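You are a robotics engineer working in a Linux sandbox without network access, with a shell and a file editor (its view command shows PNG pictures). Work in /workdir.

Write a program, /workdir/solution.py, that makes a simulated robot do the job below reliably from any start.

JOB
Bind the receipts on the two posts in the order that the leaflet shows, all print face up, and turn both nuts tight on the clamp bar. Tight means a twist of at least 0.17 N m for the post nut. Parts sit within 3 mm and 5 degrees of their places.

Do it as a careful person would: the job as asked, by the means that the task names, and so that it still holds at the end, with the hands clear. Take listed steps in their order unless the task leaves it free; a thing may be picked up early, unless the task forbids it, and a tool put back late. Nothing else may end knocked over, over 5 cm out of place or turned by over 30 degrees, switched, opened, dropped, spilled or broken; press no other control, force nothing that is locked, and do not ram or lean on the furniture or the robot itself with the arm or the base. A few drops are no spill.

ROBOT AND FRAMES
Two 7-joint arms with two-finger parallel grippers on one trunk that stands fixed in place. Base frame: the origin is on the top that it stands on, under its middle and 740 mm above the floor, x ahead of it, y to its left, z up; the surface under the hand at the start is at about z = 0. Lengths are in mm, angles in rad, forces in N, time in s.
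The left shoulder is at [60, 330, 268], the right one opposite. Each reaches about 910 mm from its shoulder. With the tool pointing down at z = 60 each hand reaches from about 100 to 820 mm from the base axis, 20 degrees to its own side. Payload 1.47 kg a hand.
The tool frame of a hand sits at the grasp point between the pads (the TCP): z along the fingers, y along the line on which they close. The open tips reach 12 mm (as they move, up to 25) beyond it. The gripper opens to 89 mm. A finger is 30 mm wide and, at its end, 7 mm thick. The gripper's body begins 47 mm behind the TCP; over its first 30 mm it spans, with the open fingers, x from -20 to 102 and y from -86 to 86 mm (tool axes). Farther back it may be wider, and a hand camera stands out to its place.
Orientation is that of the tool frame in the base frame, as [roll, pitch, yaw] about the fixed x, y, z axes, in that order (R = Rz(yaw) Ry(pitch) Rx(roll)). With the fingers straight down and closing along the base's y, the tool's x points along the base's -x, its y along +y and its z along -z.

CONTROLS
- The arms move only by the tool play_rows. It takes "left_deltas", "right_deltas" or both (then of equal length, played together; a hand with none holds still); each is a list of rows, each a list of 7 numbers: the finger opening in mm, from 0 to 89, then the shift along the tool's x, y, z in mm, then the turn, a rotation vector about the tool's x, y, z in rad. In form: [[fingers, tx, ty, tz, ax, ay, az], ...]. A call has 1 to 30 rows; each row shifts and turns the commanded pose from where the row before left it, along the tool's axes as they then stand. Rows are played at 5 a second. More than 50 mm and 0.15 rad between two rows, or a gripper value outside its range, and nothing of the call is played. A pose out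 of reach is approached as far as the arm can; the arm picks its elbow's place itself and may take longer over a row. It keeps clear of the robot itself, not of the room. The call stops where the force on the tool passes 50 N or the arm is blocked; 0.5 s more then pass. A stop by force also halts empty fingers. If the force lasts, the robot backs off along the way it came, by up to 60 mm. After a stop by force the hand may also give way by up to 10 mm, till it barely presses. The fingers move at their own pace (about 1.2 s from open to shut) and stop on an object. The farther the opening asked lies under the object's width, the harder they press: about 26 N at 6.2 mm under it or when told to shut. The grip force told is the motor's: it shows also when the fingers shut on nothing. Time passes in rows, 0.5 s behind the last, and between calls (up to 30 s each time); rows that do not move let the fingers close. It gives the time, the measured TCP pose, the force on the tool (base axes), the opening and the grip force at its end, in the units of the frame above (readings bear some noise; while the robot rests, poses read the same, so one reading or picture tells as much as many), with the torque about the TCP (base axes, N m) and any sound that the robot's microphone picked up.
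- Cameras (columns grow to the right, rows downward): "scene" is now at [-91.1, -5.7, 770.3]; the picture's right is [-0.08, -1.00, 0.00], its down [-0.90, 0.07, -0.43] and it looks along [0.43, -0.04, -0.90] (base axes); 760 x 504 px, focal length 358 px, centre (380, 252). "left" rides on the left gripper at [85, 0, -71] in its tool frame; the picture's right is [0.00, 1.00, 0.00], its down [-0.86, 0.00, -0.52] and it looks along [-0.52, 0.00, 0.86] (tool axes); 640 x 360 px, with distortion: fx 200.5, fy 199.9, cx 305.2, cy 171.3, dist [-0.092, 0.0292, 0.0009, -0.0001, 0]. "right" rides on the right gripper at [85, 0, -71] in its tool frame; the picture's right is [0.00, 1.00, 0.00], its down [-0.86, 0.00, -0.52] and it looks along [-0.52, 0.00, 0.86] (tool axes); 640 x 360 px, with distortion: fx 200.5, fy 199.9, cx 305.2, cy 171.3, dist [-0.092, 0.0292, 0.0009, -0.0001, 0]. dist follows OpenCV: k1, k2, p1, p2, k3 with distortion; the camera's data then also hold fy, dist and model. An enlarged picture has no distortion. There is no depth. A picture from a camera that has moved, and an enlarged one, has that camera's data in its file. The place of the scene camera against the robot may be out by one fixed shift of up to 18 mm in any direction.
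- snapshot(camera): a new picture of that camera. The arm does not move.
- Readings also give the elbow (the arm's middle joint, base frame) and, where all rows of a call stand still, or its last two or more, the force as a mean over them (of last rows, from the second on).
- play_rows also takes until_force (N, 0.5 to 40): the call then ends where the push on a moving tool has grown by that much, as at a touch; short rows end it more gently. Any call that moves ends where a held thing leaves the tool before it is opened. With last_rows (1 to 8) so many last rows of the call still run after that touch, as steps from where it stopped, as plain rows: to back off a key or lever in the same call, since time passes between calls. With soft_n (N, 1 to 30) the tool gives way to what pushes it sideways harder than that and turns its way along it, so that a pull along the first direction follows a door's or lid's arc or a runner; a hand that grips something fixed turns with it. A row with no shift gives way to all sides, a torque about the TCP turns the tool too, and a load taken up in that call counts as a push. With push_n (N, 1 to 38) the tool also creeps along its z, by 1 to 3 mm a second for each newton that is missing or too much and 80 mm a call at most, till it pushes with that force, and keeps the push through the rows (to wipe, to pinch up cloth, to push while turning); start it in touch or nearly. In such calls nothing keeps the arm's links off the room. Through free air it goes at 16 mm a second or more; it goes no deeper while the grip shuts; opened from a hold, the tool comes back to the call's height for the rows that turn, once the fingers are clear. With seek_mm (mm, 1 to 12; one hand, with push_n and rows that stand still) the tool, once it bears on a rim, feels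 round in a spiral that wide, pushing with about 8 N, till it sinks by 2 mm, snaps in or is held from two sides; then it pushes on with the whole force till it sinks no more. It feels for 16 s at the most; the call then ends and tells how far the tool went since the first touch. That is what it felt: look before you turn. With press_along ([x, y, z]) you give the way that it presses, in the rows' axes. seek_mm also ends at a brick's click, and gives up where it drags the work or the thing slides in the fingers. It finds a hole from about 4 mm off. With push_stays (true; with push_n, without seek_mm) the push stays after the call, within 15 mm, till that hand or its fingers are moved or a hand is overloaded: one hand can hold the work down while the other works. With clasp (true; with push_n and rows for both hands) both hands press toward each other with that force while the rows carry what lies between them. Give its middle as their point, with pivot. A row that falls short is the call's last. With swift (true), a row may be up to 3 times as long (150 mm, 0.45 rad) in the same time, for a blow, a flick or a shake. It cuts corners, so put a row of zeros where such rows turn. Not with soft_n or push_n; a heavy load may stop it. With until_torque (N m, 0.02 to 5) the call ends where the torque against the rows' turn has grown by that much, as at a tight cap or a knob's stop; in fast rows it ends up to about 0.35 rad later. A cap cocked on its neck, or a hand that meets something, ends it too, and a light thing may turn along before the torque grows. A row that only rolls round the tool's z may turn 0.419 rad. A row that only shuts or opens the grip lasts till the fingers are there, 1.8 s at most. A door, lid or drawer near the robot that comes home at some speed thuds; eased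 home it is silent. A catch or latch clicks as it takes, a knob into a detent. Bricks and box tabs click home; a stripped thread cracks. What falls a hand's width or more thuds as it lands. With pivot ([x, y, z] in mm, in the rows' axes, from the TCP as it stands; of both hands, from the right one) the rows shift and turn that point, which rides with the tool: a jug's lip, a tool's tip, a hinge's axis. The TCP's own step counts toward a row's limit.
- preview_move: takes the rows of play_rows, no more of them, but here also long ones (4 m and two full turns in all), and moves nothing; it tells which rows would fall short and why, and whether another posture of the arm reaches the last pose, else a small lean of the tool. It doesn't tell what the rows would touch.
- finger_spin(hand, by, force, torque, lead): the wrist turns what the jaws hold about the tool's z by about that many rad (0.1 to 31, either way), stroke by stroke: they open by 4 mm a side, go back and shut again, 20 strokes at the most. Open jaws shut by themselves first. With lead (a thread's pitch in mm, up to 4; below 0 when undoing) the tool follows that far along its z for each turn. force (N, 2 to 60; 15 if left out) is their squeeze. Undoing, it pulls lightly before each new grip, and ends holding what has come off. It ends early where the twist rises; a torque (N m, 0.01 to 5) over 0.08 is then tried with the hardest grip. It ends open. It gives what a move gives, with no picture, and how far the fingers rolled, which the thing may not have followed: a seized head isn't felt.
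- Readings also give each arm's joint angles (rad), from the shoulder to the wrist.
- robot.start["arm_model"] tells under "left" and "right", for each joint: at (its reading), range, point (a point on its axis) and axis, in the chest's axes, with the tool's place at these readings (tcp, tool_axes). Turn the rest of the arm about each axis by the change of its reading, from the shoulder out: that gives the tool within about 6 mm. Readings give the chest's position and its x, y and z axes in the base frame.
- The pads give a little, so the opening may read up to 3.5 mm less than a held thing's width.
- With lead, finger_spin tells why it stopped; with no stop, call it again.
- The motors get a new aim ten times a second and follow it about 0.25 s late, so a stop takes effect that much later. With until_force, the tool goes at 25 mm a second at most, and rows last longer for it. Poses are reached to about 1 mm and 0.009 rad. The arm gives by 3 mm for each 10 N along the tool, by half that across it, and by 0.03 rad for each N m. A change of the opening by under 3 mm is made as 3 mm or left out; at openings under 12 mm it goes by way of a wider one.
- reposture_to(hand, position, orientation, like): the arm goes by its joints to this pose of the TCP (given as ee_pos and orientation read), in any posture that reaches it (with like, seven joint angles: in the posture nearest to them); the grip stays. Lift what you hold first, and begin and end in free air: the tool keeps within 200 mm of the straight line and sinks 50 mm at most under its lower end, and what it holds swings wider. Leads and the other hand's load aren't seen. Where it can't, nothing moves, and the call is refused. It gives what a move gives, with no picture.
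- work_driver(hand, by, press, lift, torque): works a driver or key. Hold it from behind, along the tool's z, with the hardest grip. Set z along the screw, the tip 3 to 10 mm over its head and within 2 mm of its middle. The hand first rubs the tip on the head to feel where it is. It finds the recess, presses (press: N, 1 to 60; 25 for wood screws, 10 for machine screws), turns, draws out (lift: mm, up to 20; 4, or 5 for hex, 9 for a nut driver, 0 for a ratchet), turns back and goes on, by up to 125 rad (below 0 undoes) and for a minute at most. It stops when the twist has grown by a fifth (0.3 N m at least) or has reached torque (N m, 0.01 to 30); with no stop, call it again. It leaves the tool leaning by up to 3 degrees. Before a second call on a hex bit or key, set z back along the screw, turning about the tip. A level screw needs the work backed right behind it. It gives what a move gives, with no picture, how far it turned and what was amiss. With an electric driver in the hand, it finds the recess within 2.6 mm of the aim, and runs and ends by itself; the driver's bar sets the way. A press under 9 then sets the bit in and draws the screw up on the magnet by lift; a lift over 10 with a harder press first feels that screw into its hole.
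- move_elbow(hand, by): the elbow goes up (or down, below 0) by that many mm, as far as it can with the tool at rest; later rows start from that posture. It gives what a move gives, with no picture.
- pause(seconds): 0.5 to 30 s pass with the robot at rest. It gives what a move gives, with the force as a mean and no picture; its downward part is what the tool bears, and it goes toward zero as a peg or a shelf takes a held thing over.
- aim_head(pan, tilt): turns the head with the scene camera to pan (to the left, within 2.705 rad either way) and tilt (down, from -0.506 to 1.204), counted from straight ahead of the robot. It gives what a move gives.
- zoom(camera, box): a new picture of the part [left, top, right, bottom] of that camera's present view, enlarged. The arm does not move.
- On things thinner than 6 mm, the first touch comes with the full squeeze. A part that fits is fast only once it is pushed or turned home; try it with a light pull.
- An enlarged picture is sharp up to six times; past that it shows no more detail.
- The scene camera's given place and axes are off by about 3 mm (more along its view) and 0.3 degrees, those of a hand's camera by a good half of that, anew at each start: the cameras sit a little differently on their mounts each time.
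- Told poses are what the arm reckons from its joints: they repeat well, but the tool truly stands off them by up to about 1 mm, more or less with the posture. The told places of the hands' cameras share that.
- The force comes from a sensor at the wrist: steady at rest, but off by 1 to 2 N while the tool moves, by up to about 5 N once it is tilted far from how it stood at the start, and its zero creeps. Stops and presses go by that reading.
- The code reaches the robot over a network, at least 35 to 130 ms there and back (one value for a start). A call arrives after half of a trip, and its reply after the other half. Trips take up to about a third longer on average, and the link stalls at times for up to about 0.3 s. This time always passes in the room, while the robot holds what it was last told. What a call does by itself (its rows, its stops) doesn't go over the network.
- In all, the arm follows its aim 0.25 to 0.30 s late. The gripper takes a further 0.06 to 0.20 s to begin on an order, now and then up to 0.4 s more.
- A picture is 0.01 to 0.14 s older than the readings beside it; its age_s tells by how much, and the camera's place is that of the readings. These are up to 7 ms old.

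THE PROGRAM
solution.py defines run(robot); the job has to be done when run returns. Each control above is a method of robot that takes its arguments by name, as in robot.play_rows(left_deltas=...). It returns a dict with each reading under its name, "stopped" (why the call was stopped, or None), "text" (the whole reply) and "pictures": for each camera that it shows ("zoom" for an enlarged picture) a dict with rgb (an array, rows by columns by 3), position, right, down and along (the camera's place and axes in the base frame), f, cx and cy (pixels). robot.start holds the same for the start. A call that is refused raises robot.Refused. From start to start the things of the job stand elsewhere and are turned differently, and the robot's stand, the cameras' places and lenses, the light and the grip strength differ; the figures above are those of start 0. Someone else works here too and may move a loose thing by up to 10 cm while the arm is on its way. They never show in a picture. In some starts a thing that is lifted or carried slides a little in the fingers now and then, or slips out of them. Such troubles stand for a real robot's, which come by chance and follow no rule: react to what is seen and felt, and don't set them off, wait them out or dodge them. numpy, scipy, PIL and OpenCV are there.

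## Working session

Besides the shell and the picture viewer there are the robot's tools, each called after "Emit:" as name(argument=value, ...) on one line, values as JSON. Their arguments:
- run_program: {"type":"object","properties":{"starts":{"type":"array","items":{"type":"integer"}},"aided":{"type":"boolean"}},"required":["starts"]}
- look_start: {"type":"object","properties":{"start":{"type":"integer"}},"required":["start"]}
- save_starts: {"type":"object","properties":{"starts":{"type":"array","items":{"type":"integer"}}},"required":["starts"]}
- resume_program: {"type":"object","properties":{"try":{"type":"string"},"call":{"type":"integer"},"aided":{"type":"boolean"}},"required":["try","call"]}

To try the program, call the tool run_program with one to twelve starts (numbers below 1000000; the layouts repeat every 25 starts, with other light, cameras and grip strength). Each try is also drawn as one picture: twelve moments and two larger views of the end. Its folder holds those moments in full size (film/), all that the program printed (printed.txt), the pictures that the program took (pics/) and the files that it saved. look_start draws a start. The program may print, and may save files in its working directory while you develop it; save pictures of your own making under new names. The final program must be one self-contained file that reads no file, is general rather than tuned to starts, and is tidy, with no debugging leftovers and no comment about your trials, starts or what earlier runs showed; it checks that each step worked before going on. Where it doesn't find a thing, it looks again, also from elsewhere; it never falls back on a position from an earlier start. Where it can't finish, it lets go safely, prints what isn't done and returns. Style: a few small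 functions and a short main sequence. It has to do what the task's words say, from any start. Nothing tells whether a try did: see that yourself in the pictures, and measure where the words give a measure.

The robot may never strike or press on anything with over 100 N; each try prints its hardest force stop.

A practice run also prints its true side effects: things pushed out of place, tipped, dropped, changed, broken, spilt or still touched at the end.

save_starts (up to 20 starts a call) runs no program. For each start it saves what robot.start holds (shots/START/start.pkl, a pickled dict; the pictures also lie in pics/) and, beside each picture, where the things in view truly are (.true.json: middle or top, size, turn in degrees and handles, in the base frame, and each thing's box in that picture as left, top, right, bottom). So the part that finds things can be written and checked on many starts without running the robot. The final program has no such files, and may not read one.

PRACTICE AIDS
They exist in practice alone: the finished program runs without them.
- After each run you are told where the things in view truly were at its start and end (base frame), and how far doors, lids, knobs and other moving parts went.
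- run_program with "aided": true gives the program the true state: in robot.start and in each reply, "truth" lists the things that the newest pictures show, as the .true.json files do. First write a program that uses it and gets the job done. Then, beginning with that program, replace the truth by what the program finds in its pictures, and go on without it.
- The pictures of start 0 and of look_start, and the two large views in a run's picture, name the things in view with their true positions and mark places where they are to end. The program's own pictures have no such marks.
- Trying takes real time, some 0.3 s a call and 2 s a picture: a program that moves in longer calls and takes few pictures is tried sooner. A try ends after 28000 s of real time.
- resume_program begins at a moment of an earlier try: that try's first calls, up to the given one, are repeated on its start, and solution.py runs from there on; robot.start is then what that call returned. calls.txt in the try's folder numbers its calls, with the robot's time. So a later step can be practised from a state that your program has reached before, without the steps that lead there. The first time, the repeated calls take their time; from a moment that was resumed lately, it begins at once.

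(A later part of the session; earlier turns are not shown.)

```bash
cd /workdir && wc -l src/*.py && cat src/a_head.py src/b_see.py
```

```text
   88 src/a_head.py
  234 src/b_see.py
  184 src/c_move.py
  528 src/d_job.py
   61 src/z_debug.py
 1095 total
"""Binds the receipts: wads, dividers, cover and clamp bar go onto the posts, then both nuts are turned tight.

Lengths are in mm, angles in rad. A pose is a 4x4 matrix in the base frame. A part's frame lies in the middle
of its top face, x along its length, y toward its holes, z out of its print.
"""
import itertools
from dataclasses import dataclass, field, replace

import cv2
import numpy as np
from scipy.spatial.transform import Rotation


@dataclass(frozen=True)
class Part:
    name: str
    size: tuple           # length, width, thickness
    colour: tuple         # log red/green, log blue/green and log brightness, each against the wood of the top
    holes: tuple = ()     # x, y, radius
    label: tuple = ()     # left, bottom, right, top
    tab: float = None     # y of a divider's tab
    shade: float = 0.35   # how far the log brightness may stray
    rounding: float = 0   # radius of its edges
    load: tuple = field(default=(), compare=False)    # blocks that stand on it and hide its edges


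def punched(y):
    return (-40, y, 3.25), (40, y, 3.25)


def wad(name, colour):
    return Part(name + " wad", (130, 55, 12), colour, punched(15.5))


def divider(name, colour, tab):
    return Part(name + " divider", (130, 55, 1.5), colour, punched(15.5), tab=tab, shade=0.5)


NAVY = (-0.37, 0.57, -0.62)
BACK = Part("binder back", (156, 70, 9), NAVY, label=(-66.1, 5.8, 54.1, 25.2), rounding=2.3)
COVER = Part("cover", (134, 57, 3), NAVY, punched(15.5), label=(-38, -21, 38, -1))
BAR = Part("clamp bar", (120, 18, 9), (-0.22, 0.34, 0.35), punched(0), shade=0.7)
BAR_ON_EDGE = replace(BAR, size=(120, 9, 18), holes=())
NUT = Part("nut", (25, 25, 16), (-0.2, 0.31, -0.8), ((0, 0, 2.85),), shade=0.45)
FINGERS = Part("fingers", (30, 104, 0), NUT.colour, shade=1)
LEAFLET_ORDER = (
    wad("white", (-0.2, 0.28, 0.5)), divider("red", (0.79, 0.26, -0.31), -20.6),
    wad("yellow", (-0.15, -0.22, 0.36)), divider("green", (-0.93, -0.2, -0.37), -6.9),
    wad("pink", (0.11, 0.38, 0.3)), divider("orange", (0.4, -0.4, -0.05), 6.9),
    wad("blue", (-0.44, 0.5, 0.3)), divider("purple", (0.2, 0.99, -0.12), 20.6),
    COVER, BAR)
POSTS = np.array([[-46, 15.5, 78], [34, 15.5, 78]])   # their tips, in the frame of the back


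# ---------------------------------------------------------------- poses

def pose(position=(0, 0, 0), turn=(0, 0, 0)):
    matrix = np.eye(4)
    matrix[:3, :3] = Rotation.from_rotvec(turn).as_matrix()
    matrix[:3, 3] = position
    return matrix


def level(x, y, z, yaw=0.0):
    return pose((x, y, z), (0, 0, yaw))


def apply(matrix, points):
    return np.asarray(points, float) @ matrix[:3, :3].T + matrix[:3, 3]


def turn_of(matrix):
    return Rotation.from_matrix(matrix[:3, :3]).as_rotvec()


def yaw_of(matrix):
    return np.arctan2(matrix[1, 0], matrix[0, 0])


def tilt_of(matrix):
    return np.arccos(min(1.0, abs(matrix[2, 2])))


def wrap(angle):
    return (angle + np.pi) % (2 * np.pi) - np.pi


inv = np.linalg.inv


# ---------------------------------------------------------------- seeing

GOOD = 0.5      # share of a part's edges that has to be found
TRIED = []  #D


def project(picture, points):
    rays = points - picture["position"]
    depth = np.maximum(rays @ picture["along"], 1.0)
    return np.stack([picture["f"] * (rays @ picture["right"]) / depth + picture["cx"] - 0.5,
                     picture["f"] * (rays @ picture["down"]) / depth + picture["cy"] - 0.5], -1)


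def sample(image, pixels):
    """Colours at these pixels; NaN outside the picture."""
    return cv2.remap(image, pixels.astype(np.float32), None, cv2.INTER_LINEAR, borderValue=(np.nan,) * 3)


def tint(rgb):
    red, green, blue = np.moveaxis(np.log(rgb + 4.0), -1, 0)
    return np.stack([red - green, blue - green, (red + green + blue) / 3], -1)


def wood_tint(picture):
    """The tint of the wooden top, which stands for the camera's colour cast and exposure."""
    tints = tint(picture["rgb"][::3, ::3]).reshape(-1, 3)
    wooden = (np.abs(tints[:, :2] - (0.18, -0.31)) < 0.17).all(1)
    return np.median(tints[wooden], 0) if wooden.sum() > 200 else np.array([0.18, -0.31, 4.45])


def likeness(picture, rgb, part):
    """How well each colour suits the part, from 0 to 1. Shadow dulls a colour, so vivid ones get more slack."""
    off = tint(rgb) - picture["wood"] - part.colour
    slack = 0.075 + 0.16 * np.hypot(part.colour[0] + 0.19, part.colour[1] - 0.31)
    far = (off[..., 0] ** 2 + off[..., 1] ** 2) / slack ** 2 + ((off[..., 2] + 0.1) / (1.4 * part.shade)) ** 2
    return np.nan_to_num(1 / (1 + (far / 2) ** 2))


def box_corners(left, bottom, right, top):
    return np.array([[left, bottom], [right, bottom], [right, top], [left, top]], float)


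def circle(x, y, radius, count):
    angles = np.arange(count) * 2 * np.pi / count
    return np.c_[x + radius * np.cos(angles), y + radius * np.sin(angles)]


def outline(part, margin=0):
    x, y = np.array(part.size[:2]) / 2 + margin
    if part == NUT:
        return circle(0, 0, x, 32)
    corners = box_corners(-x, -y, x, y)
    if part.tab is None:
        return corners
    return np.insert(corners, 2, box_corners(x, part.tab - 6.9, x + 14, part.tab + 6.9), axis=0)


def space_round(part, place, margin):
    """Points that span the part and a margin round it."""
    rim = outline(part, margin)
    return apply(place, np.c_[rim, np.zeros(len(rim))])


def line(start, end, spacing):
    """Rows of point and tangent along a straight edge."""
    start, way = np.array(start, float), np.subtract(end, start)
    length = np.linalg.norm(way)
    count = max(1, int(length / spacing)) if length > 0.5 else 0
    return np.array([[*(start + way * (i + 0.5) / count), *way / length] for i in range(count)]).reshape(-1, 6)


def contour(corners, eye, top=0, foot=0):
    """The edges of a counterclockwise polygon at the height top, but at foot where the eye sees its wall."""
    edges = []
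    for start, end in zip(corners, np.roll(corners, -1, 0)):
        z = foot if (eye[:2] - start) @ (end[1] - start[1], start[0] - end[0]) > 0 else top
        edges.append(line((*start, z), (*end, z), 3.5))
    return np.vstack(edges)


def grazed(edges, eye, radius):
    """Moves edges from the core of a rounded shape out to where the eye's rays graze it."""
    outward = np.cross(edges[:, 3:], eye - edges[:, :3])
    return np.c_[edges[:, :3] + radius * outward / np.linalg.norm(outward, axis=1, keepdims=True), edges[:, 3:]]


def finger_edges():
    """The outline of the wide open fingers as their camera sees it, in the tool frame."""
    spans = np.array([[(15, 52.1, -4), (15, 52.1, 9)], [(13.3, 50, 12.2), (13.3, 47.4, 12.2)],
                      [(8, 44.4, 10.2), (-12, 44.4, 10.2)], [(-14.3, 44.4, 8), (-14.3, 44.4, -20)]])
    return np.vstack([line(*ends, 0.8) for ends in (*spans, *spans[:, ::-1] * (1, -1, 1))])


def visible_edges(part, eye):
    """The part's edges as the eye sees them: rows of point, tangent and group (0 outline, 1 holes or posts, 2 label)."""
    if part == FINGERS:
        return np.pad(finger_edges(), ((0, 0), (0, 1)))
    thickness, radius = part.size[2], part.rounding
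    wall = 0 if part in (BAR, BAR_ON_EDGE, NUT) else thickness      # their walls mirror what lies round them
    groups = [(0, grazed(contour(outline(part, -radius), eye, -radius, radius - wall), eye, radius))]
    groups += [(1, contour(circle(*hole, 16)[::-1], eye, 0, -thickness * (thickness < 4))) for hole in part.holes]
    if part.label:
        groups.append((2, contour(box_corners(*part.label), eye)))
    if part == BACK:
        threads = [(tip - (0, 0, 15), tip - (0, 0, 2.5)) for tip in POSTS]
        groups += [(1, grazed(line(*ends[::way], 1), eye, 2.5)) for ends in threads for way in (1, -1)]
    return np.vstack([np.c_[edges, np.full(len(edges), group)] for group, edges in groups])


def as_block(part, place):
    """A block is a pose with the low and the high corner of a box."""
    rim = outline(part, 1)
    return place, (*rim.min(0), -part.size[2] - 0.5), (*rim.max(0), 0.3)


def moved(by, blocks):
    return tuple((by @ place, low, high) for place, low, high in blocks)


def hidden(points, eye, blocks):
    """Which points lie behind any of the blocks."""
    mask = np.zeros(len(points), bool)
    for place, low, high in blocks:
        start = apply(inv(place), eye)
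        rays = apply(inv(place), points) - start + 1e-9
        crossings = np.sort([(np.array(low) - start) / rays, (np.array(high) - start) / rays], 0)
        enter, leave = crossings[0].max(1), crossings[1].min(1)
        mask |= (enter < leave) & (enter < 1) & (leave > 0)
    return mask


def edge_offsets(picture, part, place, reach, blocks):
    """For each edge point: how far off (px) the picture's edge lies, within about reach mm, and how clear it is."""
    edges = visible_edges(part, apply(inv(place), picture["position"]))
    edges = edges[~hidden(apply(place, edges[:, :3]), picture["position"], [*blocks, *moved(place, part.load)])]
    rims = np.c_[edges[:, :2], np.where(edges[:, 2] == -12, 0, edges[:, 2])]
    pixels, along, rims = (project(picture, apply(place, p)) for p in (edges[:, :3], edges[:, :3] + edges[:, 3:6], rims))
    along = (along - pixels) / (np.linalg.norm(along - pixels, axis=1, keepdims=True) + 1e-9)
    outward = along[:, ::-1] * (-1, 1)
    span = max(1.5, reach * picture["f"] / np.linalg.norm(place[:3, 3] - picture["position"]))
    steps = np.arange(-int(1.5 * span) - 5, int(1.5 * span) + 5.1, 0.5)
    across = pixels[:, None] + steps[:, None] * outward[:, None]
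    colours = np.mean([sample(picture["smooth"], across + shift * along[:, None]) for shift in (-1, 0, 1)], 0)
    change = np.nan_to_num(np.linalg.norm(colours[:, 8:-4] - colours[:, 4:-8], axis=2))
    steps, to_rim = steps[6:-6], ((rims - pixels) * outward).sum(1, keepdims=True)
    steps = np.where(abs(steps - to_rim) < abs(steps), steps - to_rim, steps)     # a wall shows by its rim or its foot
    own = likeness(picture, colours, part)
    border = np.where(edges[:, 6:] == 0, 0.15 + own[:, 1:-11] * (1.2 - own[:, 11:-1]), 1)
    peaks = (change >= np.roll(change, 1, 1)) & (change >= np.roll(change, -1, 1))
    merit = (peaks * np.sqrt(change) * border * np.exp(-0.5 * (steps / span) ** 2))[:, 1:-1]
    best, rows = merit.argmax(1) + 1, np.arange(len(edges))
    before, at, after = (change[rows, best + i] for i in (-1, 0, 1))
    offsets = steps[rows, best] + 0.25 * (before - after) / np.minimum(before - 2 * at + after, -1e-6)
    clarity = np.clip((at - 4) / 8, 0, 1) * (merit.max(1) > 0)
    inside = np.isfinite(colours).all((1, 2))
    return edges[inside], outward[inside], offsets[inside], clarity[inside], span


def fit(picture, part, guess, slack, blocks=()):
    """Refines a pose until the part's edges lie on the picture's. slack: how far its height (mm) and tilt may be off.

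    Returns the pose and the share of the edges that were found, for the worst of outline, holes and label.
    """
    place = guess
    prior = np.diag(1 / np.array([30, 30, slack[0], slack[1], slack[1], 0.5]))
    for reach in (7, 5, 3.5, 2.5, 2.5, 1.5, 1.5, 1, 0.7, 0.7):
        edges, outward, offsets, clarity, span = edge_offsets(picture, part, place, reach, blocks)
        if len(edges) < 25:
            return place, 0.0
        pixels = project(picture, apply(place, edges[:, :3]))
        slopes = np.stack([((project(picture, apply(place @ pose(d[:3], d[3:]), edges[:, :3])) - pixels)
                            * outward).sum(1) for d in np.eye(6) * 1e-3], 1) * 1e3
        drift = inv(guess) @ place
        drift, step = np.r_[drift[:3, 3], turn_of(drift)], np.zeros(6)
        for scale in (span, span / 2, span / 3, span / 4):
            weights = clarity / (1 + ((offsets - slopes @ step) / scale) ** 2) ** 2 / scale ** 2 / 4
            step = np.linalg.solve(slopes.T * weights @ slopes + prior ** 2,
                                   slopes.T @ (weights * offsets) - prior ** 2 @ drift)
        place = place @ pose(step[:3], step[3:])
    found = clarity * (np.abs(offsets - slopes @ step) < 0.7 * span)
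    return place, min(found[edges[:, 6] == group].mean() for group in set(edges[:, 6]))


def patches(picture, part, plane, extent, count):
    """Poses in the plane, within extent (x, y) of its origin, of the patches most like the part in colour and shape."""
    cell = 2.0
    length, width, thickness = part.size
    xs, ys = (np.arange(-half - length / 2, half + length / 2, cell) for half in extent)
    grid = np.stack([*np.meshgrid(xs, ys), np.full((len(ys), len(xs)), -thickness / 2)], -1)
    like = likeness(picture, sample(picture["smooth"], project(picture, apply(plane, grid))), part).astype(np.float32)
    u, v = np.meshgrid(*[np.arange(-int(length / 3) - 4, int(length / 3) + 5) * cell] * 2)
    angles = [0] if part == NUT else np.radians(np.arange(-88, 90, 4))
    scores = []
    for angle in angles:
        x, y = u * np.cos(angle) + v * np.sin(angle), v * np.cos(angle) - u * np.sin(angle)
        out = np.hypot(x, y) - length / 2 if part == NUT else np.maximum(abs(x) - length / 2, abs(y) - width / 2)
        rim, ring = (out < 0) & (out > -14), (out > 2) & (out < 10)
        scores.append(cv2.filter2D(like, -1, rim / rim.sum() - 0.8 * ring / ring.sum(), borderType=cv2.BORDER_CONSTANT))
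    score, turn = np.max(scores, 0), np.argmax(scores, 0)
    for _ in range(count):
        at = np.unravel_index(score.argmax(), score.shape)
        if score[at] < 0.25:
            return
        yield plane @ level(*grid[at][:2], 0, angles[turn[at]])
        score[np.linalg.norm(grid - grid[at], axis=2) < max(width / 2, 25)] = 0


def detect(picture, part, plane, extent, blocks):
    """The part's pose near the plane's origin, or None. A freer fit has to be clearly better to be believed."""
    slacks = ((0.3, 0.003), (10, 0.003)) if part == NUT else ((10, 0.003), (10, 0.15))
    turns = (0,) if part in (NUT, BAR, BAR_ON_EDGE) else (0, np.pi)
    best, least = None, GOOD
    for patch in patches(picture, part, plane, extent, 2):
        for turn, (rank, slack) in itertools.product(turns, enumerate(slacks)):
            place, quality = fit(picture, part, patch @ level(0, 0, 0, turn), slack, blocks)
            TRIED.append((quality, place))  #D
            if quality - 0.08 * rank > least:
                best, least = place, quality - 0.08 * rank
    return best


def develop(picture, wood):
    return dict(picture, wood=wood, smooth=cv2.GaussianBlur(picture["rgb"].astype(np.float32), (0, 0), 0.7))


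def box_round(lens, points):
    """The box, in a camera's whole picture, that takes in these points."""
    flat = (project(lens, points) - (lens["cx"], lens["cy"])) / lens["f"]
    square, (k1, k2, *_) = np.minimum((flat ** 2).sum(1, keepdims=True), 3), lens.get("dist", (0, 0))
    pixels = flat * (1 + k1 * square + k2 * square ** 2) * lens["f"] + (lens["cx"], lens["cy"])
    size = np.array(lens["rgb"].shape[1::-1])
    return np.r_[np.clip(pixels.min(0) - 8, 0, size - 60), np.clip(pixels.max(0) + 8, 60, size)].astype(int).tolist()
```

```bash
cd /workdir && cat src/c_move.py src/z_debug.py build.py
```

```text
# ---------------------------------------------------------------- moving

DOWN = pose(turn=(np.pi, 0, 0))     # turns a level frame into a tool frame with the fingers down
PARKED = [-0.3, -0.96, -0.39, 2.5, -0.32, 1.56, -0.53]
TRAVEL = 150                        # height of the TCP at which a held part clears the posts and the cartons


class Setback(Exception):
    """A step did not work out; it may when it is begun anew."""


class NotFound(Setback):
    pass


class OutOfReach(Setback):
    pass


def fingertip(opening):
    """How far the fingertips reach beyond the TCP."""
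    return np.interp(opening, [0, 25, 40, 55, 62, 70, 89], [24.8, 25.2, 24, 22, 20.7, 18.7, 12.2])


def raised(place, by):
    return level(0, 0, by) @ place


def at_height(place, z):
    return raised(place, z - place[2, 3])


def drawn_back(tool, by):
    return tool @ pose((0, 0, -by))


def hover(tool):
    return drawn_back(tool, (TRAVEL - tool[2, 3]) / -tool[2, 2])


def rows_along(start, goals, opening, step, turn_step):
    rows = []
    for goal in goals:
        shift, turn = goal[:3, 3] - start[:3, 3], turn_of(inv(start) @ goal)
        count = int(max(np.linalg.norm(shift) / step, np.linalg.norm(turn) / turn_step)) + 1
        for i in range(count):
            axes = (start @ pose(turn=turn * i / count))[:3, :3]
            rows.append([float(value) for value in (opening, *shift @ axes / count, *turn / count)])
        start = goal
    return rows


class Arm:
    """One arm with its camera. tool is its measured pose, aim the commanded one, from which the rows go on."""

    def __init__(self, robot, name):
        self.robot, self.name, self.side = robot, name, 1 if name == "left" else -1
        self.base = np.array([60, 330 * self.side])
        self.opening, self.parked = 89, False
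        self.read(robot.start)
        self.aim = self.tool
        self.lens, self.lens_tool = robot.start["pictures"][name], self.tool
        self.eye, self.wood = apply(inv(self.tool), self.lens["position"]), wood_tint(self.lens)

    def read(self, reply):
        turn = Rotation.from_euler("xyz", reply[self.name + "_orientation"]).as_rotvec()
        self.tool = pose(reply[self.name + "_ee_pos"], turn)
        self.width, self.joints = reply[self.name + "_grip_width"], reply[self.name + "_joint angles"]
        self.torque = reply[self.name + "_wrist_torque"][2]

    def play(self, rows, **limits):
        """Tells whether the rows were played to their end."""
        reply = self.robot.play_rows(**{self.name + "_deltas": rows}, **limits)
        self.read(reply)
        done = not reply["stopped"] and "out of reach" not in reply["text"]
        tell(self, reply, done)  #D
        if not done or "push_n" in limits:
            self.aim = self.tool
        return done

    def rest(self, count=1):
        return [[self.opening] + [0] * 6] * count

    def move(self, *goals, step=45, **limits):
        """Moves straight from goal to goal. Tells whether it got to the last."""
        rows = rows_along(self.aim, goals, self.opening, step, 0.14) + self.rest()
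        self.aim, self.parked = goals[-1], False
        return all(self.play(rows[first:first + 30], **limits) for first in range(0, len(rows), 30))

    def roll(self, by, **limits):
        count = int(abs(by) / 0.4) + 1
        self.aim = self.aim @ pose(turn=(0, 0, by))
        return self.play([[self.opening, 0, 0, 0, 0, 0, by / count]] * count + self.rest(2), **limits)

    def grip(self, opening):
        self.opening = float(min(opening, 89))
        self.play(self.rest())

    def holds(self, part):
        return abs(self.width - part.size[1]) < 2.5

    def lift(self):
        if self.aim[2, 3] < TRAVEL - 1:
            self.move(at_height(self.aim, TRAVEL), step=25)

    def park(self):
        """Swings the arm out of the way of the other one and of the head's view."""
        if not self.parked:
            goal = level(200, 520 * self.side, 300) @ DOWN
            self.lift()
            self.move(*self.route(self.aim, goal))
            self.read(self.robot.reposture_to(hand=self.name, position=goal[:3, 3].tolist(),
                                              orientation=[np.pi, 0, 0], like=PARKED))
            self.aim, self.parked = goal, True

    def bearing(self, place):
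        x, y = place[:2, 3] - self.base
        return np.arctan2(y, x)

    def twist(self, place):
        """How far the wrist is wound at this tool pose."""
        return wrap(yaw_of(place) - self.bearing(place))

    def route(self, start, goal):
        """Waypoints that keep off the arm's own base and turn the wrist the way it is free to."""
        yaws = [self.bearing(end) + self.twist(end) for end in (start, goal)]
        leans = [turn_of(level(0, 0, 0, -yaw) @ end @ DOWN) for yaw, end in zip(yaws, (start, goal))]
        nearest = min(300, *(np.linalg.norm(end[:2, 3] - self.base) + 40 for end in (start, goal)))
        points = []
        for share in (0.25, 0.5, 0.75):
            position, yaw, lean = (a + (b - a) * share for a, b in ((start[:3, 3], goal[:3, 3]), yaws, leans))
            out = position[:2] - self.base
            out *= max(1, nearest / np.linalg.norm(out))
            points.append(level(*(self.base + out), position[2], yaw) @ pose(turn=lean) @ DOWN)
        return points + [goal]

    def reaches(self, path):
        """Whether the hand can travel to the path's first pose and go on along it."""
        rows = rows_along(self.aim, self.route(self.aim, path[0]) + path[1:], self.opening, 1000, 4)
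        try:
            return "every row is in reach" in self.robot.preview_move(**{self.name + "_deltas": rows})["text"]
        except self.robot.Refused:
            return False

    def travel(self, goal):
        if not self.move(*self.route(self.aim, goal)):
            raise Setback("the %s hand was stopped on its way" % self.name)
        off = inv(goal) @ self.tool
        if np.linalg.norm(off[:3, 3]) > 1.5 or np.linalg.norm(turn_of(off)) > 0.012:
            note("resync", off)  #D
            self.aim = self.tool

    def look(self, points):
        """An enlarged picture of the space round these points."""
        box = box_round(self.lens, apply(self.lens_tool @ inv(self.tool), points))
        picture = self.robot.zoom(camera=self.name, box=box)["pictures"]["zoom"]
        return develop(dict(picture, position=apply(self.tool, self.eye)), self.wood)

    def blocks(self):
        """The gripper, as boxes that hide things from its camera."""
        half, tip = self.width / 2, fingertip(self.width)
        boxes = [((-45, -65, -200), (45, 65, -46))]
        for side in (-1, 1):
            for x, outer, low in ((16, half + 12, tip + 1), (19, half + 44, tip - 36)):
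                boxes.append(((-x, min(side * half, side * outer), -50), (x, max(side * half, side * outer), low)))
        return [(self.tool, low, high) for low, high in boxes]


class Head:
    """The scene camera, aimed at the middle of the top."""

    def __init__(self, robot):
        self.robot = robot
        robot.aim_head(pan=-0.15, tilt=1.15)
        self.lens = robot.snapshot(camera="scene")["pictures"]["scene"]
        self.wood = wood_tint(self.lens)

    def look(self, points):
        return develop(self.robot.zoom(camera="scene", box=box_round(self.lens, points))["pictures"]["zoom"], self.wood)

    def blocks(self):
        return []


import pickle, time
np.set_printoptions(precision=2, suppress=True, linewidth=200)
LOG, CALLS = [], [0, 0.0]


def show(place):
    return "[%.1f %.1f %.1f y%.1f t%.1f]" % (*place[:3, 3], np.degrees(yaw_of(place)), np.degrees(tilt_of(place)))


def note(*items):
    print("%4.0f #%d" % (CALLS[1], CALLS[0]), *[show(i) if getattr(i, "shape", 0) == (4, 4) else "%.2f" % i if isinstance(i, (float, np.floating)) else i for i in items])


def keep(tag, picture, **more):
    if "part" in more:
        more["part"] = dict(more["part"].__dict__)
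    LOG.append(dict(tag=tag, t=CALLS[1], picture={k: v for k, v in picture.items() if k != "smooth"}, **more))
    return len(LOG) - 1


def tell(arm, reply, done):
    lines = [l for l in reply["text"].splitlines() if not l.startswith(("left_", "right_", "time", "chest", "head", "left joints", "right joints", "stopped", "picture"))]
    if not done or lines:
        note("  !", arm.name, arm.tool, "w", arm.width, "F", reply[arm.name + "_ft_force"], (reply["stopped"] or "")[:90], str(lines)[:220])


def tried():
    best = sorted(TRIED, key=lambda t: -t[0])[:2]
    del TRIED[:]
    return ["%.2f %s" % (q, show(p)) for q, p in best]


class Spy:
    def __init__(self, robot):
        self.robot = robot

    def __getattr__(self, name):
        thing = getattr(self.robot, name)
        if name in ("start", "Refused"):
            return thing

        def call(**arguments):
            reply = thing(**arguments)
            CALLS[0] += 1
            CALLS[1] = reply.get("time", CALLS[1])
            return reply
        return call


plain_run = run


def run(robot):
    began = time.process_time()
    try:
        plain_run(Spy(robot))
    finally:
        pickle.dump(LOG, open("log.pkl", "wb"))
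        print("end: robot time %.0f, calls %d, cpu %.0f" % (CALLS[1], CALLS[0], time.process_time() - began))
import sys,re
"""build.py [final | extra.py]"""
arg=sys.argv[1:] 
text=''.join(open('/workdir/src/'+f).read() for f in('a_head.py','b_see.py','c_move.py','d_job.py'))
if arg==['final']:
    text=''.join(l for l in text.splitlines(True) if not l.rstrip().endswith('#D'))
else:
    text+=''.join('\n\n'+open(a).read() for a in arg)+open('/workdir/src/z_debug.py').read()
compile(text,'solution.py','exec')
open('/workdir/solution.py','w').write(text);print(len(text.splitlines()),'lines')
```

```bash
cd /workdir && sed -n 1,330p src/d_job.py
```

```text
# ---------------------------------------------------------------- finding

POST_BLOCKS = tuple((np.eye(4), (x - 4, y - 4, 0), (x + 4, y + 4, z)) for x, y, z in POSTS)


class Job:
    """The robot, and what is known of the binder: the pose of its back and the parts on its posts."""

    def __init__(self, robot):
        self.arms, self.head = [Arm(robot, "right"), Arm(robot, "left")], Head(robot)
        self.binder, self.stack = None, []
        self.held = None        # hand, part and the tool pose at which it was taken
        self.failed = []        # holds that did not work for the present part
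        self.unsure = False     # whether the present part may be on the posts already

    def park(self, but=None):
        for arm in self.arms:
            if arm is not but:
                arm.park()

    def seat(self, part, post=0):
        """The place of the next part, in the frame of the back."""
        top = sum(below.size[2] for below, _ in self.stack if below != NUT) + part.size[2]
        return level(*POSTS[post, :2], top) if part == NUT else level(-6, 15.5 * (part == BAR), top)

    def blocks(self):
        """The stack, in the frame of the back."""
        return tuple(as_block(part, seat) for part, seat in self.stack)

    def top_sheet(self):
        """The uppermost sheet of the binder, with what stands on it, and its seat."""
        part, seat = ([(BACK, np.eye(4))] + [item for item in self.stack if item[0] not in (BAR, NUT)])[-1]
        above = tuple(as_block(*item) for item in self.stack if item[0] in (BAR, NUT))
        return part if part == BACK else replace(part, load=moved(inv(seat), POST_BLOCKS + above)), seat


def calibrate(arm):
    """Finds where the camera sits on the hand, by where it sees the fingers."""
    picture = arm.look(space_round(FINGERS, arm.tool, 12))
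    place, quality = fit(picture, FINGERS, arm.tool, (10, 0.002))
    note("calibrate", arm.name, quality, apply(inv(place), picture["position"]), keep("fingers", picture, part=FINGERS, place=place))  #D
    if quality > GOOD:
        arm.eye = apply(inv(place), picture["position"])


def overview(camera, middle, extent):
    return camera.look(apply(middle, np.c_[box_corners(-1, -1, 1, 1) * extent, np.zeros(4)]))


def survey(job):
    """Cameras that overlook the top, each with the middle and the extent of its share: the head, then the hands."""
    job.park()
    yield job.head, level(240, -80, 0), (290, 500)
    for arm, y in zip(np.repeat(job.arms, 2), (-450, -130, 130, 400)):
        job.park(but=arm)
        arm.opening = 89
        arm.travel(level(400, y, 300) @ DOWN)
        yield arm, level(240, y, 0), (290, 220)


def examine(camera, part, place, blocks=(), extent=35):
    """The part's pose from an enlarged picture, or None if it is not near this place."""
    picture = camera.look(space_round(part, place, extent - 5))
    found = detect(picture, part, place, (extent, extent), [*blocks, *camera.blocks()])
    note("examine", part.name, tried(), keep("examine", picture, part=part, place=place, blocks=[*blocks, *camera.blocks()], extent=extent))  #D
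    return found


def sightings(job, part, height):
    """Poses at which the part is seen. The survey goes on only as far as they are asked for."""
    for camera, middle, extent in survey(job):
        picture, seen = overview(camera, middle, extent), []
        note("survey", part.name, keep("survey", picture, part=part, place=raised(middle, height), extent=extent, blocks=camera.blocks()))  #D
        for patch in patches(picture, part, raised(middle, height), extent, 4):
            seen += [place for place in [examine(camera, part, patch)] if place is not None]
            if seen and part != NUT:
                break
        yield from (level(*place[:2, 3], height, yaw_of(place)) for place in seen)


def find_binder(job):
    top, seat = job.top_sheet()
    for place in sightings(job, top, BACK.size[2] + seat[2, 3]):
        job.binder = place @ inv(seat)
        return
    raise NotFound("the binder is not to be seen")


def free_spots(job, part):
    """Level poses for the part on bare wood where the hands work at ease, the roomiest first."""
    camera, middle, extent = next(survey(job))
    picture, cell = overview(camera, middle, extent), 3
    grid = np.stack(np.meshgrid(np.arange(0, 540, cell), np.arange(-560, 420, cell), 0), -1)[:, :, 0]
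    tints = np.nan_to_num(tint(sample(picture["smooth"], project(picture, grid))) - picture["wood"], nan=9)
    rough = cv2.morphologyEx(tints[..., 2], cv2.MORPH_GRADIENT, np.ones((3, 3))) > 0.13
    bare = (np.abs(cv2.blur(tints, (3, 3))) < (0.1, 0.14, 0.6)).all(-1) & ~rough
    room = cell * cv2.distanceTransform(np.pad(bare, 1).astype(np.uint8), cv2.DIST_L2, 5)[1:-1, 1:-1]
    easy = (grid[..., 0] > 130) & (grid[..., 0] < 420)
    for arm in job.arms:
        easy &= np.linalg.norm(grid[..., :2] - arm.base, axis=2) > 230
    angles, pixels = np.arange(8) * np.pi / 8, grid[..., :2] - grid[0, 0, :2]
    ends = (part.size[0] - part.size[1]) / 2 * np.c_[np.cos(angles), np.sin(angles)]
    rooms = [np.min([sample(room, (pixels + way * end) / cell) for way in (-1, 0, 1)], 0) for end in ends]
    score = np.minimum(np.nan_to_num(np.max(rooms, 0)), 80) - np.linalg.norm(grid - (280, 0, 0), axis=2) / 40
    score, spots = score * easy, []
    while len(spots) < 5 and score.max() > part.size[1] / 2 + 5:
        at = np.unravel_index(score.argmax(), score.shape)
        spots.append(level(*grid[at][:2], part.size[2], angles[np.argmax([each[at] for each in rooms])]))
        note("spot", spots[-1], score[at])  #D
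        score[np.linalg.norm(grid - grid[at], axis=2) < 70] = 0
    keep("spots", picture, part=part, spots=spots, bare=bare)  #D
    return spots


# ---------------------------------------------------------------- picking up and putting down

def holding(part, place, turn, offset, lean):
    """A tool pose in the frame of the part, with the fingers along its long sides and clear of the top."""
    depth = {BAR: 7, BAR_ON_EDGE: 7, NUT: 11, COVER: 3}.get(part, 6 if part.tab else 10)
    depth = min(depth, max(place[2, 3] - 1, part.size[2])) - 15 * np.sin(lean)
    tips = level(0, 0, -depth, turn) @ level(offset, 0, 0) @ DOWN @ pose(turn=(0, lean, 0))
    return drawn_back(tips, fingertip(part.size[1]))


def symmetric(part, place):
    """The poses in which the part looks as it does at this one."""
    count = {NUT: 8, BAR: 2, BAR_ON_EDGE: 2}.get(part, 1)
    return [place @ level(0, 0, 0, 2 * np.pi * i / count) for i in range(count)]


def awkwardness(job, arm, part, tool):
    """Grows with the reach, the wrist's winding, and the hand's nearness to the stack and to the leaflet."""
    wide = part.size[1] / 2 + 47
    hull = apply(tool, [(x, y, z) for x, y, z in itertools.product((-18, 18), (-wide, -wide / 2, wide / 2, wide), [-12])]
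                 + list(itertools.product((-21, 30, 60, 102), (-25, 0, 25), [-50])))
    near = np.abs(apply(inv(job.binder), hull) - (0, 0, 40)) < (88, 45, 48)
    on_binder = np.linalg.norm(tool[:2, 3] - job.binder[:2, 3]) < 60 and tool[2, 3] > 50
    return (np.linalg.norm(tool[:2, 3] - arm.base) / 400 + abs(arm.twist(tool)) / 8
            + max(0, hull[:, 0].max() - 490) / 30 + 20 * (near.all(1).any() and not on_binder))


def choose(job, part, place, onward):
    """The plainest hand and hold that reach the part and one of the paths onward."""
    turns = np.arange(8) * np.pi / 4 if part == NUT else (0, np.pi)
    offsets = (0,) if part == NUT else (0, -25, 25) if part.tab else (0, -20, 20, -45)
    options = [(arm, grasp, holding(part, place, *grasp)) for arm in job.arms
               for grasp in itertools.product(turns, offsets, (0, 0.25, 0.45, 0.65))]
    options.sort(key=lambda o: awkwardness(job, o[0], part, place @ o[2]) + abs(o[1][1]) / 25 + 8 * o[1][2]
                 + 50 * job.failed.count(o[:2]))
    for arm, grasp, hold in options:
        above, paths = hover(place @ hold), onward(arm, hold)
        if paths and abs(arm.twist(above)) < 2.95 and 130 < np.linalg.norm(above[:2, 3] - arm.base) < 800:
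            job.park(but=arm)
            there = [above, place @ hold, above]
            if arm.reaches(there) and any(arm.reaches(there + arm.route(above, p[0]) + p[1:]) for p in paths):
                note("choose", arm.name, np.array(grasp))  #D
                return arm, grasp
    raise OutOfReach("no hand reaches the " + part.name)


def take(arm, part, tool):
    """Goes down round the part and grips it. Tells whether it is between the fingers."""
    arm.opening = part.size[1] + 10
    if arm.move(hover(tool), drawn_back(tool, min(85, TRAVEL - tool[2, 3]))):
        arm.move(tool, until_force=4)
    if np.linalg.norm(arm.tool[:3, 3] - tool[:3, 3]) < 2.5:
        arm.grip(part.size[1] - 7)
    note("take", part.name, tool, "short", np.linalg.norm(arm.tool[:3, 3] - tool[:3, 3]), "width", arm.width)  #D
    if not arm.holds(part):
        release(arm, part)
    return arm.holds(part)


def release(arm, part):
    arm.grip(part.size[1] + 9)
    arm.move(hover(arm.aim), step=25)


def grasp_at(job, part, place, onward):
    """Looks at the part from close by and grips it. Returns hand and hold, or None if it is not there."""
    for _ in range(5):
        arm, grasp = choose(job, part, place, onward)
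        job.failed.append((arm, grasp))
        arm.opening = 89
        arm.travel(hover(place @ holding(part, place, *grasp)))
        expected, place = place, examine(arm, part, place)
        if place is None:
            job.failed.pop()
            return None
        place = min(symmetric(part, place), key=lambda same: np.linalg.norm(turn_of(inv(expected) @ same)))
        hold = holding(part, place, *grasp)
        if np.linalg.norm(turn_of(inv(expected) @ place)) > 0.2:
            job.failed.pop()
        elif take(arm, part, place @ hold):
            job.failed.pop()
            job.held = arm, part, place @ hold
            return arm, hold
    raise Setback("the %s could not be gripped" % part.name)


def pick(job, part, onward):
    """Finds the part and lifts it. Returns the hand and the tool's pose in the frame of the part."""
    height, trouble = part.size[2] + 12 * (part.tab is not None or part == COVER), None
    for place in sightings(job, part, height):
        try:
            found = grasp_at(job, part, place, onward)
        except OutOfReach as error:
            found, trouble = None, error
        if found:
            arm = found[0]
            arm.move(drawn_back(arm.aim, 25), step=12)
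            arm.move(hover(arm.aim), step=30)
            if not arm.holds(part):
                raise Setback("the %s slipped out" % part.name)
            return found
        if trouble and part != NUT:
            break
    raise trouble or NotFound("the %s is not to be seen" % part.name)


def put_down(job, tool):
    """Lowers what is held until it rests, about at this tool pose, and lets go."""
    arm, part, _ = job.held
    arm.move(drawn_back(tool, 35))
    arm.move(tool, until_force=4)
    release(arm, part)
    job.held = None


def set_aside(job, part):
    """Lays the part on a free spot. A bar on its edge is set down so slanted that it falls flat."""
    spots = [spot @ level(0, 0, 0, turn) for spot in free_spots(job, part)
             for turn in np.arange(4 if part == NUT else 2) * np.pi / (2 if part == NUT else 1)]
    if part == BAR_ON_EDGE:
        spots = [spot @ level(0, 0, -15) @ pose(turn=(0.65, 0, 0)) @ level(0, 0, 18) for spot in spots]

    def paths(arm, hold):
        return [[hover(spot @ hold), spot @ hold] for spot in spots if abs(arm.twist(spot @ hold)) < 2.8]

    arm, hold = pick(job, part, paths)
    above, tool = reachable(arm, paths(arm, hold))[0]
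    arm.travel(above)
    put_down(job, tool)


def reachable(arm, paths):
    paths = [path for path in paths if arm.reaches(path)]
    if not paths:
        raise Setback("the %s hand cannot get there with what it holds" % arm.name)
    return paths


def recover(job):
    """Puts back what is held and clears the hands away."""
    if job.held and job.held[0].holds(job.held[1]):
        arm, _, tool = job.held
        arm.lift()
        arm.move(*arm.route(arm.aim, hover(tool)))
        put_down(job, tool)
    job.held = None
    for arm in job.arms:
        if not arm.parked:
            arm.grip(arm.width + 10)
            arm.park()


# ---------------------------------------------------------------- binding

def viewpoint(tool, side):
    """From where the hand sees the binder beside what it holds."""
    ahead = level(*tool[:2, 3], TRAVEL, yaw_of(tool))
    return ahead @ level(-30, 105 * side, 0) @ inv(ahead) @ at_height(tool, TRAVEL)


def ways_to(job, part, seat):
    """Gives, for a hand and a hold, the paths from a viewpoint to the seat."""
    def paths(arm, hold):
        goals = [job.binder @ same @ hold for same in symmetric(part, seat)]
        goals = [goal for goal in goals if abs(arm.twist(goal)) < 2.95 and (part != NUT or tilt_of(goal) < 0.2)]
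        goals = sorted(goals, key=lambda goal: abs(arm.twist(goal)))[:3]
        return [[view, at_height(goal, TRAVEL), goal] for goal in goals
                for view in sorted((viewpoint(goal, 1), viewpoint(goal, -1)), key=lambda view: abs(view[0, 3] - 300))
                if view[0, 3] < 480]
    return paths


def in_hand(arm, part, hold):
    """The tool's pose in the frame of the held part, as the camera sees it."""
    guess = arm.tool @ inv(hold)
    picture = arm.look(space_round(part, guess, 12))
    place, quality = fit(picture, part, guess, (3, 0.03) if part == NUT else (6, 0.15), arm.blocks())
    note("in hand", quality, inv(guess) @ place, keep("held", picture, part=part, place=place, guess=guess, blocks=arm.blocks(), tool=arm.tool))  #D
    if quality < 0.35 or not arm.holds(part):
        raise Setback("the %s is not in the hand as it should be" % part.name)
    return inv(place) @ arm.tool


def spot_binder(job, arm, blocks=(), extent=35):
    """Brings the binder's pose up to date by its uppermost sheet. Tells whether that was seen."""
    top, seat = job.top_sheet()
    place = examine(arm, top, job.binder @ seat, blocks, extent)
    if place is not None:
        job.binder = level(*place[:2, 3], BACK.size[2], yaw_of(place)) @ level(-seat[0, 3], 0, 0)
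    return place is not None


def measure_posts(job, arm, blocks):
    """Refines the binder's pose by the back and its posts. Tells whether they were seen."""
    picture = arm.look(np.vstack([space_round(BACK, job.binder, 15), apply(job.binder, POSTS + (0, 0, 8))]))
    back, blocks, place = replace(BACK, load=job.blocks()), [*blocks, *arm.blocks()], job.binder
    for _ in range(2):
        place, quality = fit(picture, back, level(*place[:2, 3], BACK.size[2], yaw_of(place)), (1.5, 0.002), blocks)
    note("posts", quality, place, keep("binder", picture, part=back, place=place, guess=job.binder, blocks=blocks, tool=arm.tool))  #D
    if quality > GOOD:
        job.binder = place
    return quality > GOOD


def line_up(job, arm, part, seat, hold, attempt):
    """Measures the held part and the posts, and brings its holes just over them. Returns the tool's goal, or None."""
    paths = reachable(arm, ways_to(job, part, seat)(arm, hold))
    view, _, goal = paths[attempt % len(paths)]
    seat, expected = inv(job.binder) @ goal @ inv(hold), job.binder
    arm.travel(view)
    hold = in_hand(arm, part, hold)
    blocks = [as_block(part, arm.tool @ inv(hold))]
    if not spot_binder(job, arm, blocks) and not measure_posts(job, arm, blocks):
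        arm.travel(raised(view, 110) @ pose((60, 0, 0)))
```

```bash
cd /workdir && sed -n 331,700p src/d_job.py
```

```text
        spot_binder(job, arm, [as_block(part, arm.tool @ inv(hold))], 130)
        return None
    if np.linalg.norm(job.binder[:3, 3] - expected[:3, 3]) > 45 or not measure_posts(job, arm, blocks):
        return None
    clear = POSTS[0, 2] + part.size[2] + 5 - seat[2, 3]
    above = raised(job.binder @ seat @ hold, clear)
    arm.move(at_height(above, max(TRAVEL, above[2, 3])), raised(above, 4))
    goal = job.binder @ seat @ in_hand(arm, part, hold)
    arm.move(raised(goal, clear))
    note("above, off by", arm.tool[:3, 3] - raised(goal, clear)[:3, 3])  #D
    return goal


def lower(arm, part, goal):
    """Slides the part down the posts, feeling for the way where it catches. Tells whether it may be let go."""
    spare = {BAR: -0.7, COVER: 1.5, NUT: 6}.get(part, 6 if part.tab else 0)

    def far_enough():
        note("lower: left", arm.tool[2, 3] - goal[2, 3])  #D
        return arm.tool[2, 3] - goal[2, 3] < spare + 1.9

    arm.move(raised(goal, spare), step=4, until_force=4)
    if not far_enough() and arm.holds(part):
        arm.play(arm.rest(3), push_n=6, seek_mm=2, press_along=(-arm.aim[2, :3]).tolist())
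    return far_enough()


def thread(job, part, seat):
    """Fetches the part and puts it on the posts. Returns the hand, which still holds it."""
    try:
        arm, hold = pick(job, part, ways_to(job, part, seat))
    except (OutOfReach, NotFound) as trouble:
        if isinstance(trouble, NotFound) and part != BAR:
            raise
        set_aside(job, BAR_ON_EDGE if isinstance(trouble, NotFound) else part)
        arm, hold = pick(job, part, ways_to(job, part, seat))
    for attempt in range(6):
        goal = line_up(job, arm, part, seat, hold, attempt)
        if goal is not None:
            job.unsure, hold = True, in_hand(arm, part, hold)
            if lower(arm, part, goal) or (arm.tool @ inv(hold))[2, 3] < 60:
                return arm
            arm.lift()
    raise Setback("the %s does not go onto the posts" % part.name)


def on_posts(job, arm, part, seat):
    """The part's pose if it is on the posts, at whatever height."""
    model = replace(part, load=() if part == NUT else moved(inv(seat), POST_BLOCKS))
    place = examine(arm, model, job.binder @ seat)
    if place is None:
        return None
    place = min(symmetric(part, place), key=lambda same: np.linalg.norm(turn_of(inv(job.binder @ seat) @ same)))
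    off = inv(job.binder @ seat) @ place
    note("on posts", part.name, off)  #D
    return place if np.abs(off[:2, 3]).max() < 6 and off[2, 3] > -4 else None


def visit(job, seat):
    """Brings an empty hand over the binder, and returns it."""
    place = job.binder @ seat
    options = [(arm, hover(place @ holding(BAR, place, turn, 0, lean)))
               for lean in (0, 0.45) for arm in job.arms for turn in (0, np.pi)]
    for arm, view in sorted(options, key=lambda o: 8 * tilt_of(o[1]) + awkwardness(job, o[0], BAR, o[1]) + o[0].parked):
        job.park(but=arm)
        if abs(arm.twist(view)) < 2.95 and arm.reaches([view]):
            arm.opening = 89
            arm.travel(view)
            return arm
    raise Setback("no hand reaches the binder")


def regrip(job, part, place):
    """Takes hold of a part that is on the posts. Returns the hand and the hold."""
    found = grasp_at(job, part, place, lambda arm, hold: [[hover(place @ hold)]] * (part != NUT or tilt_of(hold) < 0.1))
    job.held = None
    if not found:
        raise Setback("the binder has moved")
    return found


def bind(job, part, seat):
    """Puts the part on the posts and checks that it lies in its seat."""
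    place = on_posts(job, visit(job, seat), part, seat) if job.unsure else None
    if place is None or part == NUT or place[2, 3] > (job.binder @ seat)[2, 3] + 2.2:
        if place is None:
            arm = thread(job, part, seat)
        else:
            arm, hold = regrip(job, part, place)
            lower(arm, part, at_height(place, (job.binder @ seat)[2, 3]) @ hold)
        job.held = None
        if part == NUT:
            turn_tight(arm, (job.binder @ seat)[2, 3], running=True)
        release(arm, part)
        arm.grip(89)
        place = on_posts(job, arm, part, seat)
        if place is None or place[2, 3] > (job.binder @ seat)[2, 3] + 2.2:
            raise Setback("the %s does not lie in its seat" % part.name)
    job.stack.append((part, seat))


# ---------------------------------------------------------------- tightening

TIGHT = 0.22        # N m, with some margin
FACET = np.pi / 4   # the fingers grip a nut best on its flats, which lie this far apart
WRIST = 2.7         # how far the last joint is turned either way


def wind_back(arm, centre):
    """Opens, goes back to the centre, winds the wrist back and grips the nut again. Returns the torque's zero."""
    arm.grip(34)
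    arm.aim = arm.tool
    arm.move(level(*centre, yaw_of(arm.tool)) @ DOWN)
    arm.roll(-FACET * int((WRIST - arm.joints[6]) / FACET))
    zero = arm.torque
    arm.grip(15)
    if not arm.holds(NUT):
        raise Setback("the nut is not between the fingers")
    return zero


def turn_tight(arm, top, running):
    """Turns the gripped nut, whose top is to end at this height, until its twist is tight. Returns how far it turned.

    The push keeps the binder from turning along. A running nut is spun in long strokes, a snug one in short steps.
    """
    centre = (*arm.tool[:2, 3], top - 9.5 + fingertip(NUT.size[1]))
    easy_steps, turned, zero = 5 * running, 0, 0
    arm.grip(15)
    for _ in range(80):
        if arm.joints[6] < 0.4 - WRIST or arm.tool[2, 3] < centre[2] - 3:
            zero = wind_back(arm, centre)
        before = arm.joints[6]
        if easy_steps >= 5:
            easy_steps *= arm.roll(before + WRIST, push_n=5, until_torque=0.1)
        else:
            arm.roll(0.2, push_n=8, push_stays=True)
            easy_steps = (easy_steps + 1) * (arm.torque - zero < 0.06)
        turned += before - arm.joints[6]
        note("  turn", arm.tool, "w", arm.width, "twist", arm.torque - zero, "q7", arm.joints[6], "turned", turned, easy_steps)  #D
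        if arm.torque - zero > TIGHT and arm.holds(NUT) and arm.tool[2, 3] > centre[2] - 5:
            return turned
    raise Setback("the nut does not get tight")


def tighten_again(job, seat):
    """Tightens a nut that is down. Returns how far it still turned."""
    arm = visit(job, seat)
    if not spot_binder(job, arm):
        raise Setback("the binder has moved")
    arm, _ = regrip(job, NUT, job.binder @ seat)
    turned = turn_tight(arm, (job.binder @ seat)[2, 3], running=False)
    release(arm, NUT)
    return turned


def even_out(job):
    """Each nut eases the other as it squeezes the stack, so they are tightened in turn until one stays put."""
    for _, seat in job.stack[-2:] * 3:
        if insist(job, tighten_again, seat) < 1.2:
            return
    raise Setback("the nuts keep turning")


# ---------------------------------------------------------------- the job

def insist(job, step, *arguments):
    """Does a step, and after a setback clears up, looks for the binder and begins it anew."""
    job.failed, job.unsure = [], False
    for tries_left in range(5, -1, -1):
        try:
            if tries_left < 5 and not job.unsure and step is not find_binder:
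                find_binder(job)
            return step(job, *arguments)
        except Setback as setback:
            print("Setback:", setback)
            if not tries_left:
                raise
            recover(job)


def run(robot):
    job = Job(robot)
    try:
        for arm in job.arms:
            calibrate(arm)
        insist(job, find_binder)
        insist(job, set_aside, COVER)
        for part in LEAFLET_ORDER:
            insist(job, bind, part, job.seat(part))
        for post in range(2):
            insist(job, bind, NUT, job.seat(NUT, post))
        even_out(job)
        print("Done: the receipts are bound and both nuts are tight.")
    except (Setback, robot.Refused) as trouble:
        missing = [part.name for part in (*LEAFLET_ORDER, NUT, NUT)[len(job.stack):]]
        print("Not done: %s. Still to do: %s." % (trouble, ", ".join(missing + ["the last tightening"])))
    recover(job)
```

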